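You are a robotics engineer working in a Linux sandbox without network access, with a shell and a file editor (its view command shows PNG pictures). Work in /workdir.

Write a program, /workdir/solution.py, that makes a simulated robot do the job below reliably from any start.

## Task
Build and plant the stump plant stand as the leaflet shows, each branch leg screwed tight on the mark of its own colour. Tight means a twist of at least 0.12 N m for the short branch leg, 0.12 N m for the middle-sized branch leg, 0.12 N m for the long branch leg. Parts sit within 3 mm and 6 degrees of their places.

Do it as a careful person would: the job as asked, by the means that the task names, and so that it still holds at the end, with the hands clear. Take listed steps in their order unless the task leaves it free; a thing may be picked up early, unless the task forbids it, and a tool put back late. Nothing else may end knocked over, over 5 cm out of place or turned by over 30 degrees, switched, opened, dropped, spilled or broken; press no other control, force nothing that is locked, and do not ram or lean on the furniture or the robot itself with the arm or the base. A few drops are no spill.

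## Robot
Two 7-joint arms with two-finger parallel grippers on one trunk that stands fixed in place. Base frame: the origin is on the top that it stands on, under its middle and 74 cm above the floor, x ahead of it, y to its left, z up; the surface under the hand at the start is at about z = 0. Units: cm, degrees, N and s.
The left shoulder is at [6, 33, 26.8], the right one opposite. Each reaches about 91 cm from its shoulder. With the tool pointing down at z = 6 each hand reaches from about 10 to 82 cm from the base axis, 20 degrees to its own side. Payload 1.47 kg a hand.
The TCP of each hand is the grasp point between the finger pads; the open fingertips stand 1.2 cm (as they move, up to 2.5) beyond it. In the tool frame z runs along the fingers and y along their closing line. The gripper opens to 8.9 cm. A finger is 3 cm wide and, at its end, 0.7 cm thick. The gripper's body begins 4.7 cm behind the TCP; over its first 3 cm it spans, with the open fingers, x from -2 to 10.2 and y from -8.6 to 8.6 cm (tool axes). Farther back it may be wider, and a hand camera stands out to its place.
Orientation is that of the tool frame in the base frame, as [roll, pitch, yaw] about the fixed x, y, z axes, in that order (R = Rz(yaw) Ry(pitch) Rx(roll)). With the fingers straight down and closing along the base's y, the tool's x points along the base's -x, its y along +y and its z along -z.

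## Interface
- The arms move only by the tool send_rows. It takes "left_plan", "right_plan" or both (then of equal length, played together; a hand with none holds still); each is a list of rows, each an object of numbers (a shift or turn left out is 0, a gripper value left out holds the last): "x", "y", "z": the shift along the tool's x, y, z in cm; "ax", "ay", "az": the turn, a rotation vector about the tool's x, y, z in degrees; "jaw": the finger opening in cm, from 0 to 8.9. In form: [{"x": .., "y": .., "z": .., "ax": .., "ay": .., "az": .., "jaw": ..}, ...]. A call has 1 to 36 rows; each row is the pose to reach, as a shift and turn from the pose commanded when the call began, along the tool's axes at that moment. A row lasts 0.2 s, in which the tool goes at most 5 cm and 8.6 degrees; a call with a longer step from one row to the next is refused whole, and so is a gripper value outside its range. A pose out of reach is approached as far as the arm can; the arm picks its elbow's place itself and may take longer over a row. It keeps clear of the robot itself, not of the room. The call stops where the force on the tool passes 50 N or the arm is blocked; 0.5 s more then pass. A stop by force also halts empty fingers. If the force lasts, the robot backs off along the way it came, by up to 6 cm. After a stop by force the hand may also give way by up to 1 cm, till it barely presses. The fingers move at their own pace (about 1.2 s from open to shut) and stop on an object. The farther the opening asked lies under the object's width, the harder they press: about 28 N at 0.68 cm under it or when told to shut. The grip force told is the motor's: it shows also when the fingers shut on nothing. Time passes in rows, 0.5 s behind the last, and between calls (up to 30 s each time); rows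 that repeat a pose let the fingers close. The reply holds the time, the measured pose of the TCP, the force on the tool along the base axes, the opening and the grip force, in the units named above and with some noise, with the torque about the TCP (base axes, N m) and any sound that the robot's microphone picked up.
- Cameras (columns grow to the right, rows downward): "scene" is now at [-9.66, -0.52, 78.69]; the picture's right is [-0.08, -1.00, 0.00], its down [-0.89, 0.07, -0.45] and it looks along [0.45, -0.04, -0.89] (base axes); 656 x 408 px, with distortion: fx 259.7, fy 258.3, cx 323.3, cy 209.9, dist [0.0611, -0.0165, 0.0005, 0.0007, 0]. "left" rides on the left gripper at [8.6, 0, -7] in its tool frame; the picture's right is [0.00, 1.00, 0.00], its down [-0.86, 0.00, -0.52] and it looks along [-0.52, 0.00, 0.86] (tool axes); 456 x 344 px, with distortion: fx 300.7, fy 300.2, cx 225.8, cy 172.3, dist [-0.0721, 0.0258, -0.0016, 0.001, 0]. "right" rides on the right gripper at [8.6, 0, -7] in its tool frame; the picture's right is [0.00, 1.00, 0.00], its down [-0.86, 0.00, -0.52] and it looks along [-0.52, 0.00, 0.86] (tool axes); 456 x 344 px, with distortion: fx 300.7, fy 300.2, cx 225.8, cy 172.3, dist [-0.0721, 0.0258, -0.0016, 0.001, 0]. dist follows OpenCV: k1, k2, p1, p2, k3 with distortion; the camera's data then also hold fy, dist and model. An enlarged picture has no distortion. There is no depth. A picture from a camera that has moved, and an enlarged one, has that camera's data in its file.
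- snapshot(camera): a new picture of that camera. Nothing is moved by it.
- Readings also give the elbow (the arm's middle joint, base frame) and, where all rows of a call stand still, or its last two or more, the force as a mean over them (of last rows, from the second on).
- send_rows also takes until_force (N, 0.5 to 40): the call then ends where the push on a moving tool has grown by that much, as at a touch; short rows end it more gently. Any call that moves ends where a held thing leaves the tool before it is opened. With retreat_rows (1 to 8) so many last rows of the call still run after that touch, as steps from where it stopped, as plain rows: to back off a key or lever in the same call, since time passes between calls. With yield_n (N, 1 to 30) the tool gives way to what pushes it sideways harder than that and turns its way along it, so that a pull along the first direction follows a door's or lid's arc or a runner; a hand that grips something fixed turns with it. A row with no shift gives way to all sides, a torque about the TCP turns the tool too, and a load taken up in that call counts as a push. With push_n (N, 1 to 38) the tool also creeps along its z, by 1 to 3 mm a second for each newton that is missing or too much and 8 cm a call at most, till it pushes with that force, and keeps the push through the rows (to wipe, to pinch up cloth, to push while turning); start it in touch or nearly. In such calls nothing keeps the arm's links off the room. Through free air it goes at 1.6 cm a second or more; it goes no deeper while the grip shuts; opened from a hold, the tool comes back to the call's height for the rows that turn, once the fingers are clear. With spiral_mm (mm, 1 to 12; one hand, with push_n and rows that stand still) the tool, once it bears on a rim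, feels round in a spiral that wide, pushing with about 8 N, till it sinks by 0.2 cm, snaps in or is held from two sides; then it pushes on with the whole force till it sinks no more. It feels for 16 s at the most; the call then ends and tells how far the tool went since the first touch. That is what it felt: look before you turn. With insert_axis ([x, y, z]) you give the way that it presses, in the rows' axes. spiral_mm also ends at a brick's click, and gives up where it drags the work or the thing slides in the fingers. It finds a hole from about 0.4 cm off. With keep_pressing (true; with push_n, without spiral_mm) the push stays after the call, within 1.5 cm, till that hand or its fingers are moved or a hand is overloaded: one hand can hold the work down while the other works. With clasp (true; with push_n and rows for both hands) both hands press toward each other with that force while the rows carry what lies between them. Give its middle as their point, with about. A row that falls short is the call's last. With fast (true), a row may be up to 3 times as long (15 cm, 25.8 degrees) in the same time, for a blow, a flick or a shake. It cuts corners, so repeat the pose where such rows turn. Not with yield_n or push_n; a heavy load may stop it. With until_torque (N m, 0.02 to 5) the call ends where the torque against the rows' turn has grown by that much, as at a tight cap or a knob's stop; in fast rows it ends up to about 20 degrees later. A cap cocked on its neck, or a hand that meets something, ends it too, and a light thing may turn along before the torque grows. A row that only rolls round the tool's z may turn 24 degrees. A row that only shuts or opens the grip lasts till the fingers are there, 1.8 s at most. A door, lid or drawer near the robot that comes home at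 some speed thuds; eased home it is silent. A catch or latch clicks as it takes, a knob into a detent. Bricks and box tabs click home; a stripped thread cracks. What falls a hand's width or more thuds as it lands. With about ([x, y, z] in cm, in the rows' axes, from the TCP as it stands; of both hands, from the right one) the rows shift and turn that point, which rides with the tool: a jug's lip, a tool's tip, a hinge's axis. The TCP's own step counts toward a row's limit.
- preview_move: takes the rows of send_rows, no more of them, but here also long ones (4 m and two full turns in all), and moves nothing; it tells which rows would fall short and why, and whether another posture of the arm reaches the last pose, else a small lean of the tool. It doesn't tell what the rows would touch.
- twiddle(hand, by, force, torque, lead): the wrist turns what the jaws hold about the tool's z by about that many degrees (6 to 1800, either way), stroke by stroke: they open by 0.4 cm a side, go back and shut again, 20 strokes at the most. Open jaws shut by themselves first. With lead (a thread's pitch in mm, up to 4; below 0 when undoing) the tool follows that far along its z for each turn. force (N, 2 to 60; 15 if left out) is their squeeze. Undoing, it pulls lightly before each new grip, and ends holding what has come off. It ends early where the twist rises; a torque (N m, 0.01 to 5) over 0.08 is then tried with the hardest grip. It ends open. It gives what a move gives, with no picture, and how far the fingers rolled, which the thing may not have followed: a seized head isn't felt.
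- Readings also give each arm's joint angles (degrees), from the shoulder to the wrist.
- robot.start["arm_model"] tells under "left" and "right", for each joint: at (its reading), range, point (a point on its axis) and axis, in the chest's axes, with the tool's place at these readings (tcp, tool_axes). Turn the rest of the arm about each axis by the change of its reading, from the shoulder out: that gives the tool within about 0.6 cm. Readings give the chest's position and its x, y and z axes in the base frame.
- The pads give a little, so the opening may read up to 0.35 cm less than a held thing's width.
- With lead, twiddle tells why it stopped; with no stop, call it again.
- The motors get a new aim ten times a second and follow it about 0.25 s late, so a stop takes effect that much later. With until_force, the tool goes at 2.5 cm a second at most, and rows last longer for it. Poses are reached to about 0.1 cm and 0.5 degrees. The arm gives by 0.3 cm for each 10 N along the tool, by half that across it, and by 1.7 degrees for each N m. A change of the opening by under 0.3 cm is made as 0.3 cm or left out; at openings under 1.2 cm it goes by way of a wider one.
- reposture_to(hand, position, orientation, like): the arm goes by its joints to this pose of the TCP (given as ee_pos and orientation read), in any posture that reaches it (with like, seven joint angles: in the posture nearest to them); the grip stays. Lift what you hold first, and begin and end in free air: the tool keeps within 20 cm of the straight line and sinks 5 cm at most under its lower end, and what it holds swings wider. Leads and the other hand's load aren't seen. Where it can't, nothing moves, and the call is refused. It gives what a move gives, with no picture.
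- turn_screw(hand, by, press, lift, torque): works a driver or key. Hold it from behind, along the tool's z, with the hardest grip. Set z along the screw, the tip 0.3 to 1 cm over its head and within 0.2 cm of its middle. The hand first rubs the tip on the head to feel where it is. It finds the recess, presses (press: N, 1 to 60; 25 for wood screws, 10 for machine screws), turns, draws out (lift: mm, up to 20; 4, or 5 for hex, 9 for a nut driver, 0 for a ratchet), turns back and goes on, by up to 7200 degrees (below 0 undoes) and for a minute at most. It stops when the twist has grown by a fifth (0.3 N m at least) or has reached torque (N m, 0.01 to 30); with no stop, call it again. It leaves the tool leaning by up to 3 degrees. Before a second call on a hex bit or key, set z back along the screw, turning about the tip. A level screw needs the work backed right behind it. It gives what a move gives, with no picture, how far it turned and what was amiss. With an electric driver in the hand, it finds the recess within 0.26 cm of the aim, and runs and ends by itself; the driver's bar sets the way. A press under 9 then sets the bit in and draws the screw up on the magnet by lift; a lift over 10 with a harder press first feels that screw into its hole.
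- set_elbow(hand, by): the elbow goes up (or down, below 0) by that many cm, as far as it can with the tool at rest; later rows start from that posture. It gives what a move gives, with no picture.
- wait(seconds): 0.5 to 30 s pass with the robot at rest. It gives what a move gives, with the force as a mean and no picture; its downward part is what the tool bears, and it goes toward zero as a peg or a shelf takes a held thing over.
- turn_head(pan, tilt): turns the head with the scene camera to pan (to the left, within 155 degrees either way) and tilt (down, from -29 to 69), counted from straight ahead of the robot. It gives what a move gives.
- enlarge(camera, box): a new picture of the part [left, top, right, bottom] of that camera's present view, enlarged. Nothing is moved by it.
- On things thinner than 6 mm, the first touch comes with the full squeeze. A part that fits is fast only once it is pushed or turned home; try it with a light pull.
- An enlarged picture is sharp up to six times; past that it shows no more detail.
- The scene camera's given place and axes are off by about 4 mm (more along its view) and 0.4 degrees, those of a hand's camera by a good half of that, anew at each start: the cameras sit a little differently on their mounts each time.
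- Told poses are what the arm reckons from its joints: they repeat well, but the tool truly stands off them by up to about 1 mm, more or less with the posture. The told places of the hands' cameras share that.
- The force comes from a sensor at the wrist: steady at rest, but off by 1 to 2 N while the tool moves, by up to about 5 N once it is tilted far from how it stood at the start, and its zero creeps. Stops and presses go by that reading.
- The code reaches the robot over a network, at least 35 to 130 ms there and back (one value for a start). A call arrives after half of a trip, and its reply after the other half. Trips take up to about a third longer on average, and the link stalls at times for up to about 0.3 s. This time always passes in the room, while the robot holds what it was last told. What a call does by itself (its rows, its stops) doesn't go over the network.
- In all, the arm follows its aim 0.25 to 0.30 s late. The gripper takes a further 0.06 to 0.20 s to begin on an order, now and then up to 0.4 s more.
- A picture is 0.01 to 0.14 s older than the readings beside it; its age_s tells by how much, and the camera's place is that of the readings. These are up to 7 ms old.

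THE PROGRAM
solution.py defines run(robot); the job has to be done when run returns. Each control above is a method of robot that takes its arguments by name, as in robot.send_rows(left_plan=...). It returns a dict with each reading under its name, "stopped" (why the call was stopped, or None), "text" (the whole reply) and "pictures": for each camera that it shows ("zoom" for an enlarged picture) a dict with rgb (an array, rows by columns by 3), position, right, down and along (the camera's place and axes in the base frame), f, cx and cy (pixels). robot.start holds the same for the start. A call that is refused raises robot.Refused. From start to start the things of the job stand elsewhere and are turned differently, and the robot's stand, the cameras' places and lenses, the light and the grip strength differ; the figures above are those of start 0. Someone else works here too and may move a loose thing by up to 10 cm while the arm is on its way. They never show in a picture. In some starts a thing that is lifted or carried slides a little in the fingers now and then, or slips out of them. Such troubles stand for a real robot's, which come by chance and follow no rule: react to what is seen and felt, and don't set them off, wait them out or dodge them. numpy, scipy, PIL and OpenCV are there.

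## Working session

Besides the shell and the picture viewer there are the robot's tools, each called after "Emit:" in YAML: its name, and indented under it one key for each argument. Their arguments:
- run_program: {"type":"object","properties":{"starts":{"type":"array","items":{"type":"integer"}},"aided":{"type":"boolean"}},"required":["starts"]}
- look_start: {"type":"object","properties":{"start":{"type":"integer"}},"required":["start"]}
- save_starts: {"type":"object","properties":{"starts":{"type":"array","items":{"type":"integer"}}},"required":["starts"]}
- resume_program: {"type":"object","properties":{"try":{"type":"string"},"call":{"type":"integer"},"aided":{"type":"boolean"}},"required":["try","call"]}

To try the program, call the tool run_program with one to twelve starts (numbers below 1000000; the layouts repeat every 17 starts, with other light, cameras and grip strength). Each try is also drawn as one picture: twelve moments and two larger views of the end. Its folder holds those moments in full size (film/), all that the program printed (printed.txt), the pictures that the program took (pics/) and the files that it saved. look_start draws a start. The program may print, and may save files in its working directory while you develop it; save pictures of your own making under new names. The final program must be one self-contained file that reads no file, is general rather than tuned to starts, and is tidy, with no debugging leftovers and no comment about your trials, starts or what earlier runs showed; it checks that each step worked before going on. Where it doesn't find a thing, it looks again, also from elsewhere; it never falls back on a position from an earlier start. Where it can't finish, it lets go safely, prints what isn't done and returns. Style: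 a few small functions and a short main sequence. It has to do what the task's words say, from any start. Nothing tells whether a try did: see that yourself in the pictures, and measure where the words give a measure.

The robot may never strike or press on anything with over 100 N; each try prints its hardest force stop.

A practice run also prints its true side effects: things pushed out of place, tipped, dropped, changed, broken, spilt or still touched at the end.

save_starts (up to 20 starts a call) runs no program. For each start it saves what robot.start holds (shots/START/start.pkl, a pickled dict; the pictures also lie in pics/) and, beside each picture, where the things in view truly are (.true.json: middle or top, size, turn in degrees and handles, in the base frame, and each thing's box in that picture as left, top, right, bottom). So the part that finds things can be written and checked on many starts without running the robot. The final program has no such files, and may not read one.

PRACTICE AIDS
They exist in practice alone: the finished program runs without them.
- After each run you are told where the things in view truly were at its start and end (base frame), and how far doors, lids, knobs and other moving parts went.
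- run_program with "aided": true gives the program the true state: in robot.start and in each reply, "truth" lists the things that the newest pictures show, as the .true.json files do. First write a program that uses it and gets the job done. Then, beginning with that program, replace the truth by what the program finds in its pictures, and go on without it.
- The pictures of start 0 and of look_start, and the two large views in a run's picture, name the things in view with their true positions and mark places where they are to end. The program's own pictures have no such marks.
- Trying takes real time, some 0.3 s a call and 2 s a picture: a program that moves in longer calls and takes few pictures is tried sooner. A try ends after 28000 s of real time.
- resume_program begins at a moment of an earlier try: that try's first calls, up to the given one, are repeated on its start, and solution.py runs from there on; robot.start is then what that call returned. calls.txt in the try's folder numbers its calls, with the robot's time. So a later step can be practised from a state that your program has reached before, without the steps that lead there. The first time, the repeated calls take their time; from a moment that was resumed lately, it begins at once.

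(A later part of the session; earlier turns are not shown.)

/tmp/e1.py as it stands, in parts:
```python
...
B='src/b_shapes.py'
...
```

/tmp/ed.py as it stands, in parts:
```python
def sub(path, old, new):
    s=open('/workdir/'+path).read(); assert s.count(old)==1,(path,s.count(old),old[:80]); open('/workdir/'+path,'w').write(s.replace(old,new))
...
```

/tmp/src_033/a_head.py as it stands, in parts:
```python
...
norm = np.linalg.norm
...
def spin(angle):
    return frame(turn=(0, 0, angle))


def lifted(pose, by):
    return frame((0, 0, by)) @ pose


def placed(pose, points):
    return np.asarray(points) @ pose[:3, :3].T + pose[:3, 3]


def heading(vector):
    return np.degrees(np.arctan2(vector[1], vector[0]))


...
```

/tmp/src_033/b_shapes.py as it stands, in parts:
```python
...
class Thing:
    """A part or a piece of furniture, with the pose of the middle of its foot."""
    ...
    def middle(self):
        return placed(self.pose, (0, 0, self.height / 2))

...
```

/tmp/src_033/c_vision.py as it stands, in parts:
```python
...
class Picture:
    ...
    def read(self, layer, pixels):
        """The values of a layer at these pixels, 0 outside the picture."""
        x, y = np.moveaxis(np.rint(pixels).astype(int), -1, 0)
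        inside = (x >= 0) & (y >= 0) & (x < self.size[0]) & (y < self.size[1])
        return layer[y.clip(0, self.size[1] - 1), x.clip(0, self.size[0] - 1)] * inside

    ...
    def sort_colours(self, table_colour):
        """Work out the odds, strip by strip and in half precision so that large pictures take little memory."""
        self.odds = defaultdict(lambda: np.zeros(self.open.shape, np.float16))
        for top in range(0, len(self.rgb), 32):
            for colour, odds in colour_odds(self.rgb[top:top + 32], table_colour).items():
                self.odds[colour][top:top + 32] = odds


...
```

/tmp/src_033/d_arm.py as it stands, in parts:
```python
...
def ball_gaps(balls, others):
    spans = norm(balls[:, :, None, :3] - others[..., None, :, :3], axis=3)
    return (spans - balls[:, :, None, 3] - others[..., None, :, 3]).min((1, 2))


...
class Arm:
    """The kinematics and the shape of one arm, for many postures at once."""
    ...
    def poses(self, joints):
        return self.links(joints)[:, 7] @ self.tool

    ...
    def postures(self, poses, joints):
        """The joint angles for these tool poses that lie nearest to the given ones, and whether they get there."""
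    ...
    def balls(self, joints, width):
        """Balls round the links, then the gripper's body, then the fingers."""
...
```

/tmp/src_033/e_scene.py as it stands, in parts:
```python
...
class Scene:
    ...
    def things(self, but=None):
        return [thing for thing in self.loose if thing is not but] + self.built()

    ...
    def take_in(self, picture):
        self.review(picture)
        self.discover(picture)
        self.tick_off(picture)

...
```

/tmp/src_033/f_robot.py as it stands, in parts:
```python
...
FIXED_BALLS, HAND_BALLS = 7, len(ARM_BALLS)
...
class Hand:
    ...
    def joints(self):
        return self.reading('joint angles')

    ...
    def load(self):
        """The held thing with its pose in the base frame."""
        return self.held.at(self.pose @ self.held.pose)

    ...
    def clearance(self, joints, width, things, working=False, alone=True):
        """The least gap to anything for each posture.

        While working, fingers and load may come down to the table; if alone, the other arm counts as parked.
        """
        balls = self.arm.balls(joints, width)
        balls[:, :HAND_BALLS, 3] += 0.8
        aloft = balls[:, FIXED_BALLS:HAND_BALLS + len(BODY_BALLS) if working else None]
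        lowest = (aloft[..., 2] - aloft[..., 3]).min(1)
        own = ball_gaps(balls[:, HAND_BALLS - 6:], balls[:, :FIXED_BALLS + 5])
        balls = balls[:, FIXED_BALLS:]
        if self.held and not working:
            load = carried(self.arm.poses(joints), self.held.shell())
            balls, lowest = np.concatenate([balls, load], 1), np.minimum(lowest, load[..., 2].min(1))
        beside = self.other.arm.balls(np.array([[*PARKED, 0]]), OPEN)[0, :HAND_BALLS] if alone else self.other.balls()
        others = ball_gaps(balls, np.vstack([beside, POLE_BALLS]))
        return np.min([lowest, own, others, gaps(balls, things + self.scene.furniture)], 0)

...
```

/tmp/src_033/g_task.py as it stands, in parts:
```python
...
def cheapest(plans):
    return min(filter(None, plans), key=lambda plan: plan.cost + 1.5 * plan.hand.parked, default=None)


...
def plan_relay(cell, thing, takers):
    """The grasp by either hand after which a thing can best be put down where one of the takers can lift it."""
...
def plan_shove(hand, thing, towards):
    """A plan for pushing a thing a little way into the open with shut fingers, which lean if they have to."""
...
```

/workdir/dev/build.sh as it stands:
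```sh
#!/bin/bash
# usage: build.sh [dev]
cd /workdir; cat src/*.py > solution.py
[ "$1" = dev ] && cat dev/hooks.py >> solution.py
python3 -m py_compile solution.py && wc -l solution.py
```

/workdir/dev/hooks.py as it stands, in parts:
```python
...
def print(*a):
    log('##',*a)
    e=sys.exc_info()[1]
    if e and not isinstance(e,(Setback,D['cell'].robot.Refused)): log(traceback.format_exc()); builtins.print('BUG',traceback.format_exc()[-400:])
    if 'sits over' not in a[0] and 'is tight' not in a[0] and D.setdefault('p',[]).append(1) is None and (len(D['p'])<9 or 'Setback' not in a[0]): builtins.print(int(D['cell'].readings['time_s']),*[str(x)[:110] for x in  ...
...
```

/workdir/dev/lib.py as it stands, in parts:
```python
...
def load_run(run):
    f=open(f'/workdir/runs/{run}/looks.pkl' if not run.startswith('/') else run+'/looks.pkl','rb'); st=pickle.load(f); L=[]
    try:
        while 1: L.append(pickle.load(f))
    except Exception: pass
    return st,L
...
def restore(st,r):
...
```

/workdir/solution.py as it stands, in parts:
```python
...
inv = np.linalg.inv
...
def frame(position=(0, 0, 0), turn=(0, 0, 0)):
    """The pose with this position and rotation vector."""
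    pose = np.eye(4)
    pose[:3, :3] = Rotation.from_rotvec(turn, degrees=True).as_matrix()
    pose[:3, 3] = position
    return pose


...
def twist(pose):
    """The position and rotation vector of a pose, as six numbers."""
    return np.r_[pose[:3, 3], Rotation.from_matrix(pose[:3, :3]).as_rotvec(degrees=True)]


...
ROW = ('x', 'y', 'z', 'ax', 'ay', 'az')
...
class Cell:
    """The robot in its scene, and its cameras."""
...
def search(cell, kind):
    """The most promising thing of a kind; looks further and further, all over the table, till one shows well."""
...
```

```bash
cd /workdir; cat > /tmp/own.py <<'E'
exec(open('/workdir/dev/lib.py').read())
f=open('/workdir/runs/032_start79/looks.pkl','rb'); st=pickle.load(f)
arm=Arm(st,'right'); print(arm.low,arm.high)
for q in ([-61.3,-39.0,-1.4,168.9,-2.2,83.0,-1.4],[-61.2,-35.5,-1.7,170.9,-2.4,77.5,-1.3]):
    q=np.array([q]); b=arm.balls(q,6.27)[0]; print(arm.poses(q)[0][:3,3])
    A=b[HAND_BALLS-14:]; B=b[:FIXED_BALLS+5]
    d=norm(A[:,None,:3]-B[None,:,:3],axis=2)-A[:,None,3]-B[None,:,3]
    for k in np.argsort(d.ravel())[:10]:
        i,j=np.unravel_index(k,d.shape); print(i+HAND_BALLS-14,j,d[i,j].round(2),A[i].round(1),B[j].round(1))
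p=arm.poses(q)[0]
for dz in (1,2,3,4,5):
    j,ok=arm.postures(lifted(p,-dz)[None],q); b=arm.balls(j,6.27); b[:,:HAND_BALLS,3]+=.8
    print(dz,j.round(),ok,ball_gaps(b[:,HAND_BALLS-6:],b[:,:FIXED_BALLS+5]))
print(HAND_BALLS)
E
python3 /tmp/own.py
```

```text
[-171. -112. -171.   31. -171.  -91. -171.] [171. 114. 171. 177. 171. 174. 171.]
[  9.97781067 -42.06204032  11.9976285 ]
14 11 2.38 [  2.7 -18.9  52.4   5. ] [  0.5 -22.9  40.9   5. ]
55 3 2.51 [ 12.  -38.6  11.3   0.4] [  6.  -33.   10.5   5.4]
59 3 3.09 [ 12.7 -39.1  11.9   0.7] [  6.  -33.   10.5   5.4]
56 3 3.16 [ 12.4 -39.2  10.8   0.4] [  6.  -33.   10.5   5.4]
55 4 3.28 [ 12.  -38.6  11.3   0.4] [  6.  -33.   15.    5.4]
39 3 3.4 [  6.  -42.1  11.3   0.4] [  6.  -33.   10.5   5.4]
59 4 3.49 [ 12.7 -39.1  11.9   0.7] [  6.  -33.   15.    5.4]
62 3 3.78 [ 13.1 -39.8  11.4   0.7] [  6.  -33.   10.5   5.4]
15 11 3.79 [ -6.3 -23.3  52.8   4.9] [  0.5 -22.9  40.9   5. ]
57 3 3.81 [ 12.7 -39.8  10.4   0.4] [  6.  -33.   10.5   5.4]
[  9.94457574 -42.01024564   9.90316271]
14 11 2.38 [  3.4 -20.3  53.3   5. ] [  0.9 -23.7  41.6   5. ]
55 3 2.52 [ 12.  -38.6   9.2   0.4] [  6.  -33.   10.5   5.4]
59 3 2.94 [ 12.6 -39.1   9.8   0.7] [  6.  -33.   10.5   5.4]
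55 2 3.01 [ 12.  -38.6   9.2   0.4] [  6.  -33.    6.    5.4]
56 3 3.27 [ 12.3 -39.2   8.7   0.4] [  6.  -33.   10.5   5.4]
39 3 3.42 [  5.9 -42.1   9.2   0.4] [  6.  -33.   10.5   5.4]
56 2 3.5 [ 12.3 -39.2   8.7   0.4] [  6.  -33.    6.    5.4]
60 3 3.55 [ 13.  -39.6  10.8   0.7] [  6.  -33.   10.5   5.4]
16 11 3.63 [ -2.8 -30.1  52.7   4.7] [  0.9 -23.7  41.6   5. ]
59 2 3.69 [ 12.6 -39.1   9.8   0.7] [  6.  -33.    6.    5.4]
1 [[-61. -33.  -2. 172.  -2.  75.  -1.]] [ True] [1.89448081]
2 [[-61. -31.  -2. 172.  -2.  72.  -1.]] [ True] [1.69363501]
3 [[-61. -29.  -2. 173.  -3.  69.  -1.]] [ True] [1.61123644]
4 [[-61. -26.  -2. 173.  -3.  66.  -1.]] [ True] [1.65085619]
5 [[-61. -23.  -2. 174.  -3.  62.  -1.]] [ True] [1.41584595]
28
```

```bash
cd /workdir; for f in runs/029_start49 runs/029_start57 runs/031_start62 runs/031_start66 runs/026_start37; do echo $f; grep -B7 "did not get down" $f/log.txt | grep -E "pick_up|route|scrutinise|did not|FORCE|STOP" | cut -c1-170 | head -8; done; grep -h "route" runs/03[12]*/log.txt | grep -o '\[.*\]' | tr -d '[],' | awk '{print $4}' | sort -n | tail -12 | tr '\n' ' '
cat > /tmp/probe.py <<'E'


def run(robot):
    cell = Cell(robot); h = cell.hands[1]; p = h.pose
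    out = (p[:3, 3] - h.arm.base) * (1, 1, 0); out /= norm(out)
    def pv(poses, jaw=None):
        rows = [dict(zip(ROW, twist(inv(p) @ g).tolist()), **({} if jaw is None else {'jaw': jaw})) for g in poses]
        t = robot.preview_move(right_plan=rows)['text']
        import re
        m = re.search(r'\(row (\d+): (.*?);', t)
        k = int(m.group(1)) if m else len(poses) + 1
        j = h.joints
        for g in poses[:k]:
            j = h.arm.postures(g[None], [j])[0][0]
        b = h.arm.balls(j[None], jaw or h.width)[0]
        d = norm(b[HAND_BALLS-6:, None, :3] - b[None, :12, :3], axis=2) - b[HAND_BALLS-6:, None, 3] - b[None, :12, 3]
        i, l = np.unravel_index(d.argmin(), d.shape)
        return (m.group(2)[:30] if m else 'ok', k, poses[min(k, len(poses)) - 1][:3, 3].round(1).tolist(), j.round().tolist()[1:6], 'gap', int(i + HAND_BALLS - 6), int(l), float(d.min().round(2)))
    for o in (0, .5, 1, 1.5, 2, 3):
        for jaw in (None, 2.0):
            g = frame(o * out) @ p
            print('out', o, jaw, *pv([g] + [lifted(g, -.3 * k) for k in range(1, 30)], jaw))
    for z in (-8, -5, 0, 5, 10):
        g = frame(4 * out + (0, 0, z)) @ p
        print('in', z, *pv([frame(4 * out) @ p, g] + [frame(-.25 * k * out) @ g for k in range(1, 34)]))
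    for t in (-15, -30, 15):
      for z in (-7, 0):
        g0 = frame(7 * out) @ p @ frame(turn=(0, t, 0)); g = lifted(g0, z)
        print('tilt', t, z, *pv([frame(7 * out) @ p, g0, g] + [frame(-.3 * k * out) @ g for k in range(1, 33)]))
E
cat /tmp/solution_033.py /tmp/probe.py > solution.py
```

```text
runs/029_start49
 718.1 pick_up slice 0.77 [36,-9] right cost 1.0 tilt -0 w 7.3
 718.1  route left 0 vias [30.0, -3.0, 0.0, 31.0, 0.0, 5.0, -8.0]
 723.2  route right 0 vias [39.0, -3.0, 0.0, 145.0, 0.0, 38.0, 7.0]
 727.3  scrutinise -> slice 0.59 [36,-9]  hole 0.93
 733.1 ## Setback: the fingers did not get down to the slice.
runs/029_start57
3744.1 pick_up long leg 0.45 [27,-67] L180 right cost 212.9 tilt 33 w 3.7
3753.9  route right 1 vias [-59.0, 22.0, 0.0, 107.0, 1.0, 85.0, 1.0]
3757.3  scrutinise -> long leg 0.33 [25,-66] L180 
3777.3 ## Setback: the fingers did not get down to the long leg.
runs/031_start62
1102.8 pick_up slice 0.60 [23,4] left cost 2.1 tilt -0 w 7.3
1102.8  route left 1 vias [60.0, -12.0, -0.0, 154.0, -0.0, 38.0, -120.0]
1116.8  scrutinise -> slice 0.74 [23,4]  hole 0.91
1122.6 ## Setback: the fingers did not get down to the slice.
runs/031_start66
 761.0 pick_up slice 0.76 [6,-19] right cost 7.1 tilt -0 w 7.3
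 761.0  route left 0 vias [30.0, -3.0, 0.0, 31.0, 0.0, 5.0, 20.0]
 770.9  route right 0 vias [171.0, -54.0, -52.0, 170.0, 133.0, -60.0, -51.0]
 776.3  scrutinise -> slice 0.43 [6,-20]  hole 1.02
 782.6 ## Setback: the fingers did not get down to the slice.
runs/026_start37
1087.1  route right 0 vias [6.0, 60.0, 1.0, 48.0, 19.0, 67.0, 104.0]
1091.6  scrutinise -> yellow pot 0.82 [81,-21] err [-0.13, 0.11, -0.05] lean 0/0
1091.6 pick_up yellow pot 0.82 [81,-21] right cost 5.6 tilt 20 w 6.2
1091.6  route right 0 vias [5.0, 55.0, 1.0, 58.0, 15.0, 52.0, 133.0]
1098.8  scrutinise -> yellow pot 0.79 [81,-21] err [-0.05, 0.08, -0.05] lean 0/0
1106.7 ## Setback: the fingers did not get down to the yellow pot.
1137.7 pick_up yellow pot 0.79 [81,-21] right cost 6.0 tilt 20 w 6.2
1137.7  route left 0 vias [30.0, -3.0, 0.0, 31.0, 0.0, 5.0, -14.0]
169.0 169.0 170.0 171.0 172.0 172.0 172.0 172.0 173.0 173.0 173.0 174.0 
```

Emit:
resume_program:
  try: "033_start96"
  call: 562

```text
start 96: the program crashed; ended at 874 s after 0 calls; force stops 0; side effects: none; picture: runs/035_start96/film.png
truly, at the start (base frame, cm): stump foot middle [22.4, -18.3, 2.9], turned -84.0 degrees; log slice middle [13.9, -0.9, 1.0], turned 36.0 degrees; pot saucer middle [39.8, -21.7, 0.8], turned -146.0 degrees; orange thumb pot middle [19.2, -34.6, 2.1], turned -117.0 degrees; rosette succulent middle [43.2, -46.8, 2.9], turned 9.0 degrees; log slice middle [22.8, 11.4, 1.0], turned 65.0 degrees; barrel cactus middle [34.3, -49.3, 3.2], turned 48.0 degrees; log slice middle [33.1, 1.1, 1.0], turned -95.0 degrees; yellow thumb pot middle [26.9, -44.1, 2.1], turned -1.0 degrees; column cactus middle [36.1, -34.1, 4.0], turned 54.0 degrees; short branch leg middle [44.3,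 -8.5, 1.1], turned 171.0 degrees; middle-sized branch leg middle [38.5, -28.9, 1.1], turned 65.0 degrees; long branch leg middle [42.5, 11.4, 5.9], turned -95.0 degrees; plant stand leaflet middle [58.0, -19.5, 13.3], turned -90.0 degrees; peg strip middle [42.0, 5.4, 1.1], turned -95.0 degrees
truly, at the end (base frame, cm): stump foot middle [22.6, -17.8, 2.9], turned -84.0 degrees; log slice middle [17.6, -18.4, 9.0], turned -84.0 degrees; pot saucer middle [24.6, -13.2, 15.6], turned -22.0 degrees; orange thumb pot middle [17.6, -18.3, 12.2], turned -136.0 degrees; rosette succulent middle [43.2, -46.8, 2.9], turned 9.0 degrees; log slice middle [24.6, -13.2, 14.2], turned 157.0 degrees; pot saucer middle [25.7, -21.8, 13.0], turned -65.0 degrees; blue thumb pot middle [9.9, -42.2, 2.1], turned -167.0 degrees; barrel cactus middle [34.3, -49.3, 3.2], turned 48.0 degrees; log slice middle [25.6, -21.8, 11.6], turned -144.0 degrees; pot saucer middle [17.7, -18.4, 10.4], turned 113.0 degrees; column cactus middle [36.1, -34.1, 4.0], turned 54.0 degrees; short branch leg middle [17.6, -18.4, 7.1], turned 112.0 degrees; middle-sized branch leg middle [25.6, -21.8, 8.4], turned -157.0 degrees; long branch leg middle [24.6, -13.2, 9.7], turned -134.0 degrees
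Traceback (most recent call last):
  File "solution.py", line 1987, in run
    cell = Cell(robot); h = cell.hands[1]; p = h.pose
  File "solution.py", line 973, in __init__
    self.hands = [Hand(self, side) for side in ('left', 'right')]
                  ~~~~^^^^^^^^^^^^
  File "solution.py", line 1029, in __init__
    self.camera = inv(self.pose) @ Picture(cell.robot.start['pictures'][side]).pose
                                           ~~~~~~~~~~~~~~~~~~~~~~~~~~~~^^^^^^
KeyError: 'left'
```

```bash
cd /workdir; python3 - <<'E'
s=open('/tmp/probe.py').read()
s=s.replace("    cell = Cell(robot); h = cell.hands[1]; p = h.pose\n","""    import types
    r = robot.start
    p = frame(r['right_ee_pos'], Rotation.from_euler('xyz', r['right_orientation'], degrees=True).as_rotvec(degrees=True))
    h = types.SimpleNamespace(arm=Arm(r, 'right'), joints=np.array(r['right_joint angles']), width=r['right_grip_width'])
""")
open('/tmp/probe.py','w').write(s)
E
cat /tmp/solution_033.py /tmp/probe.py > solution.py
```

```text
(no output)
```

Emit:
resume_program:
  try: "033_start96"
  call: 562

```text
start 96: the program ran to its end; ended at 878 s after 23 calls; force stops 0; side effects: none; picture: runs/036_start96/film.png
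truly, at the start (base frame, cm): stump foot middle [22.4, -18.3, 2.9], turned -84.0 degrees; log slice middle [13.9, -0.9, 1.0], turned 36.0 degrees; pot saucer middle [39.8, -21.7, 0.8], turned -146.0 degrees; orange thumb pot middle [19.2, -34.6, 2.1], turned -117.0 degrees; rosette succulent middle [43.2, -46.8, 2.9], turned 9.0 degrees; log slice middle [22.8, 11.4, 1.0], turned 65.0 degrees; barrel cactus middle [34.3, -49.3, 3.2], turned 48.0 degrees; log slice middle [33.1, 1.1, 1.0], turned -95.0 degrees; yellow thumb pot middle [26.9, -44.1, 2.1], turned -1.0 degrees; column cactus middle [36.1, -34.1, 4.0], turned 54.0 degrees; short branch leg middle [44.3, -8.5, 1.1], turned 171.0 degrees; middle-sized branch leg middle [38.5, -28.9, 1.1], turned 65.0 degrees; long branch leg middle [42.5, 11.4, 5.9], turned -95.0 degrees; plant stand leaflet middle [58.0, -19.5, 13.3], turned -90.0 degrees; peg strip middle [42.0, 5.4, 1.1], turned -95.0 degrees
truly, at the end (base frame, cm): stump foot middle [22.6, -17.8, 2.9], turned -84.0 degrees; log slice middle [17.6, -18.4, 9.0], turned -84.0 degrees; pot saucer middle [24.6, -13.2, 15.6], turned -22.0 degrees; orange thumb pot middle [17.6, -18.3, 12.2], turned -136.0 degrees; rosette succulent middle [43.2, -46.8, 2.9], turned 9.0 degrees; log slice middle [24.6, -13.2, 14.2], turned 157.0 degrees; pot saucer middle [25.7, -21.8, 13.0], turned -65.0 degrees; blue thumb pot middle [9.9, -42.2, 2.1], turned -167.0 degrees; barrel cactus middle [34.3, -49.3, 3.2], turned 48.0 degrees; log slice middle [25.6, -21.8, 11.6], turned -144.0 degrees; pot saucer middle [17.7, -18.4, 10.4], turned 113.0 degrees; column cactus middle [36.1, -34.1, 4.0], turned 54.0 degrees; short branch leg middle [17.6, -18.4, 7.1],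 turned 112.0 degrees; middle-sized branch leg middle [25.6, -21.8, 8.4], turned -157.0 degrees; long branch leg middle [24.6, -13.2, 9.7], turned -134.0 degrees
out 0 None the arm would meet the robot's 9 [10.0, -42.1, 9.6] [-35.0, -1.0, 171.0, -2.0, 77.0] gap 55 3 2.64
out 0 2.0 the arm would meet the robot's 9 [10.0, -42.1, 9.6] [-35.0, -1.0, 171.0, -2.0, 77.0] gap 55 3 2.14
out 0.5 None ok 31 [10.2, -42.5, 3.3] [-17.0, -1.0, 173.0, -3.0, 57.0] gap 55 0 2.11
out 0.5 2.0 ok 31 [10.2, -42.5, 3.3] [-17.0, -1.0, 173.0, -3.0, 57.0] gap 55 0 1.46
out 1 None ok 31 [10.4, -43.0, 3.3] [-16.0, -1.0, 172.0, -3.0, 56.0] gap 55 0 2.56
out 1 2.0 ok 31 [10.4, -43.0, 3.3] [-16.0, -1.0, 172.0, -3.0, 56.0] gap 55 0 1.94
out 1.5 None ok 31 [10.6, -43.4, 3.3] [-15.0, -1.0, 171.0, -3.0, 56.0] gap 55 0 3.01
out 1.5 2.0 ok 31 [10.6, -43.4, 3.3] [-15.0, -1.0, 171.0, -3.0, 56.0] gap 55 0 2.42
out 2 None ok 31 [10.8, -43.9, 3.3] [-14.0, -1.0, 170.0, -3.0, 56.0] gap 55 0 3.47
out 2 2.0 ok 31 [10.8, -43.9, 3.3] [-14.0, -1.0, 170.0, -3.0, 56.0] gap 55 0 2.9
out 3 None ok 31 [11.2, -44.8, 3.3] [-12.0, -1.0, 168.0, -3.0, 56.0] gap 55 0 4.39
out 3 2.0 ok 31 [11.2, -44.8, 3.3] [-12.0, -1.0, 168.0, -3.0, 56.0] gap 55 0 3.87
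in -8 the arm would meet the robot's 20 [9.8, -41.6, 4.0] [-22.0, -1.0, 175.0, -2.0, 60.0] gap 55 0 1.48
in -5 the arm would meet the robot's 19 [9.9, -41.8, 7.0] [-29.0, -1.0, 173.0, -2.0, 69.0] gap 55 2 2.25
in 0 the arm would meet the robot's 22 [9.6, -41.2, 12.0] [-42.0, -1.0, 171.0, -2.0, 84.0] gap 55 3 1.61
in 5 the arm would meet the robot's 22 [9.6, -41.2, 17.0] [-48.0, -1.0, 165.0, -2.0, 96.0] gap 55 4 1.68
in 10 the arm would meet the robot's 25 [9.3, -40.5, 22.0] [-52.0, -1.0, 158.0, -2.0, 107.0] gap 55 5 0.93
tilt -15 -7 the arm would meet the robot's 27 [9.9, -41.9, 5.0] [-4.0, -1.0, 163.0, -2.0, 69.0] gap 55 2 2.27
tilt -15 0 the arm would meet the robot's 29 [9.7, -41.3, 12.0] [-20.0, -1.0, 162.0, -2.0, 86.0] gap 55 3 1.75
tilt -30 -7 the arm would meet the robot's 27 [9.9, -41.9, 5.0] [13.0, -1.0, 152.0, -2.0, 78.0] gap 55 2 2.22
tilt -30 0 the arm would meet the robot's 29 [9.7, -41.3, 12.0] [-2.0, -1.0, 153.0, -2.0, 92.0] gap 55 3 1.88
tilt 15 -7 the arm would meet the robot's 28 [9.8, -41.6, 5.0] [-112.0, -84.0, 177.0, -69.0, 125.0] gap 35 4 1.71
tilt 15 0 the arm would meet the robot's 29 [9.7, -41.3, 12.0] [-78.0, -36.0, 177.0, -28.0, 97.0] gap 35 5 1.17
```

```bash
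cd /workdir; python3 - <<'E'
exec(open('/tmp/ed.py').read())
sub('src/c_vision.py',"defaultdict(lambda: np.zeros(self.open.shape, np.float16))","defaultdict(functools.partial(np.zeros, self.open.shape, np.float16))")
sub('src/f_robot.py',"""        While working, fingers and load may come down to the table; if alone, the other arm counts as parked.
""","""        While working, fingers and load may come down to the table, and the hand has to stay as far from its own
        shoulder as the robot keeps it; if alone, the other arm counts as parked.
""")
sub('src/f_robot.py',"own = ball_gaps(balls[:, HAND_BALLS - 6:], balls[:, :FIXED_BALLS + 5])\n","own = ball_gaps(balls[:, HAND_BALLS - 6:], balls[:, :FIXED_BALLS + 5]) - 1.7 * working\n")
E
OMP_NUM_THREADS=1 python3 /tmp/mem2.py
cat > /tmp/near.py <<'E'
exec(open('/workdir/dev/lib.py').read())
st,L=load_run('031_start62')
c,P,d=restore(st,L[4]); c.scene.take_in(P); s=c.scene
print([(t.kind,t.middle()[:2].round(1).tolist()) for t in s.things()])
s.unseen=np.zeros((0,3))
for h in c.hands: h.parked=True
s.loose=[t for t in s.loose if t.kind in('rosette','barrel cactus','column cactus','yellow pot')]
base=c.hands[1].arm.base
for kind in ('blue pot','saucer','slice','barrel cactus'):
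  for ang,r in ((-67,9.5),(-67,10),(-67,10.6),(-67,12),(-10,10),(-10,12),(70,10),(70,12)):
    t=Thing(kind,frame(base+placed(spin(ang),(r,0,0)),(0,0,20))); s.loose.append(t); t0=time.time()
    p=plan_relay(c,t,c.hands)
    if p:
        w=p.poses[-1]; txt='%s cost %.1f tilt %.0f w %.1f R %.1f q %s'%(p.hand.side,p.cost,heading(-w[2,2::-2]),p.width,norm((w[:3,3]-base)[:2]),p.joints.round())
    else:
        sh=cheapest(plan_shove(h,t,np.array([30,-20,0])) for h in c.hands); txt='none; shove '+str(sh and (sh.hand.side,round(sh.cost,1),sh.poses[1][:3,3].round(1),sh.poses[2][:3,3].round(1)))
    print(kind,ang,r,txt,round(time.time()-t0,1)); s.loose.pop()
E
OMP_NUM_THREADS=1 python3 /tmp/near.py
```

```text
0 {'VmRSS': 104, 'VmHWM': 255, 'RssAnon': 48}
1 {'VmRSS': 118, 'VmHWM': 257, 'RssAnon': 62}
2 {'VmRSS': 118, 'VmHWM': 257, 'RssAnon': 62}
3 {'VmRSS': 118, 'VmHWM': 257, 'RssAnon': 62}
[('slice', [14.1, -0.8]), ('slice', [22.9, 11.5]), ('slice', [33.3, 1.3]), ('strip', [42.3, 5.6]), ('orange pot', [19.6, -34.7]), ('yellow pot', [27.4, -44.1]), ('rosette', [43.8, -46.8]), ('barrel cactus', [34.9, -49.4]), ('column cactus', [36.6, -34.1]), ('middle leg', [38.9, -28.8]), ('long leg', [42.8, 11.6]), ('short leg', [44.7, -8.3]), ('saucer', [40.3, -21.7]), ('stump', [22.7, -18.3])]
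blue pot -67 9.5 none; shove ('right', np.float64(14.6), array([  5.3, -45.1,   3.2]), array([  9.8, -45.1,   3.2])) 1.7
blue pot -67 10 right cost 10.9 tilt 50 w 6.2 R 10.3 q [-62. -15.  -0. 158.  -2.  87.  -1.] 1.6
blue pot -67 10.6 right cost 8.9 tilt 33 w 6.2 R 10.5 q [-63. -37.  -0. 168.  -2.  82.  -2.] 2.0
blue pot -67 12 right cost 6.5 tilt 33 w 6.2 R 11.9 q [-63. -33.  -0. 165.  -2.  80.  -3.] 1.2
blue pot -10 10 left cost 5.1 tilt 20 w 6.2 R 9.9 q [75. 58.  1. 49. 19. 79. 71.] 1.3
blue pot -10 12 left cost 4.7 tilt 20 w 6.2 R 11.9 q [73. 53.  1. 58. 20. 71. 82.] 1.3
blue pot 70 10 left cost 6.7 tilt 33 w 6.2 R 9.9 q [ 81.  15.   9. 128.  52.   8. 113.] 1.5
blue pot 70 12 left cost 5.3 tilt 20 w 6.2 R 12.0 q [ 78.  22.   1. 109.  26.  51.  77.] 1.5
saucer -67 9.5 none; shove ('right', np.float64(15.9), array([  5.1, -45.1,   3.2]), array([  9.6, -45.1,   3.2])) 1.5
saucer -67 10 none; shove ('right', np.float64(14.5), array([  5.3, -45.5,   3.2]), array([  9.8, -45.5,   3.2])) 1.6
saucer -67 10.6 right cost 10.3 tilt -50 w 6.6 R 11.3 q [  15.  -45.  -82.  155.  -29.   94. -147.] 1.2
saucer -67 12 right cost 6.9 tilt 33 w 6.6 R 12.2 q [-63. -29.  -0. 167.  -2.  75.  -2.] 1.2
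saucer -10 10 left cost 5.2 tilt 20 w 6.6 R 10.1 q [75. 58.  1. 50. 19. 77. 70.] 1.3
saucer -10 12 left cost 4.8 tilt 20 w 6.6 R 12.1 q [73. 54.  1. 59. 21. 69. 81.] 1.3
saucer 70 10 left cost 6.9 tilt 20 w 6.6 R 10.1 q [ 85.  18.   1. 123.  17.  20. 145.] 1.5
saucer 70 12 left cost 7.8 tilt 33 w 6.6 R 12.1 q [ 91.  15.  -7. 129. -65.  13. -93.] 1.9
slice -67 9.5 none; shove ('right', np.float64(16.6), array([  3.6, -45.1,   3.2]), array([  8.1, -45.1,   3.2])) 1.0
slice -67 10 none; shove ('right', np.float64(15.2), array([  3.8, -45.5,   3.2]), array([  8.3, -45.5,   3.2])) 1.0
slice -67 10.6 none; shove ('right', np.float64(13.9), array([  4.1, -46.1,   3.2]), array([  8.6, -46.1,   3.2])) 1.1
slice -67 12 none; shove ('right', np.float64(11.0), array([  4.6, -45.4,   3.2]), array([  9.1, -45.4,   3.2])) 1.2
slice -10 10 left cost 7.1 tilt 20 w 7.3 R 10.0 q [75. 50.  1. 67. 22. 63. 86.] 0.9
slice -10 12 left cost 4.9 tilt 20 w 7.3 R 12.0 q [74. 52.  1. 63. 21. 65. 85.] 0.9
slice 70 10 none; shove ('left', np.float64(14.1), array([  5.1, -20.1,   3.1]), array([  9. , -22.4,   3.1])) 1.4
slice 70 12 none; shove ('left', np.float64(12.9), array([  5.8, -18.3,   3.1]), array([  9.7, -20.5,   3.1])) 1.9
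barrel cactus -67 9.5 none; shove ('right', np.float64(13.8), array([  5.9, -45.1,   3.2]), array([ 10.4, -45.1,   3.2])) 1.6
barrel cactus -67 10 right cost 10.5 tilt 50 w 4.9 R 10.7 q [-62. -17.  -0. 156.  -2.  90.  -2.] 1.2
barrel cactus -67 10.6 right cost 7.9 tilt 33 w 4.9 R 10.8 q [-63. -39.  -0. 166.  -2.  86.  -2.] 1.6
barrel cactus -67 12 right cost 6.2 tilt 33 w 4.9 R 12.2 q [-63. -35.  -0. 163.  -2.  84.  -3.] 1.2
barrel cactus -10 10 left cost 5.0 tilt 20 w 4.9 R 10.1 q [75. 57.  1. 46. 19. 82. 72.] 1.4
barrel cactus -10 12 left cost 4.6 tilt 20 w 4.9 R 12.1 q [73. 52.  1. 56. 20. 73. 83.] 1.3
barrel cactus 70 10 left cost 6.9 tilt 33 w 4.9 R 10.2 q [ 81.  13.   3. 125.  53.  23.  98.] 1.5
barrel cactus 70 12 left cost 5.6 tilt 20 w 4.9 R 12.1 q [ 84.  11.   1. 126.  16.  25. 146.] 1.9
```

```bash
cd /workdir; dev/build.sh dev; (OMP_NUM_THREADS=1 timeout 500 python3 dev/fake.py 6 2>&1 | tail -5); dev/build.sh; cp -r src /tmp/src_037; python3 -m py_compile solution.py; diff /tmp/solution_033.py solution.py; awk 'length>120' solution.py | wc -l
```

```text
2101 solution.py
== 6
823 The stand is built and planted.
real 82 cpu 82
hits [(470, 'reach')]
1984 solution.py
332c332
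<         self.odds = defaultdict(lambda: np.zeros(self.open.shape, np.float16))
---
>         self.odds = defaultdict(functools.partial(np.zeros, self.open.shape, np.float16))
1112c1112,1113
<         While working, fingers and load may come down to the table; if alone, the other arm counts as parked.
---
>         While working, fingers and load may come down to the table, and the hand has to stay as far from its own
>         shoulder as the robot keeps it; if alone, the other arm counts as parked.
1118c1119
<         own = ball_gaps(balls[:, HAND_BALLS - 6:], balls[:, :FIXED_BALLS + 5])
---
>         own = ball_gaps(balls[:, HAND_BALLS - 6:], balls[:, :FIXED_BALLS + 5]) - 1.7 * working
0
```

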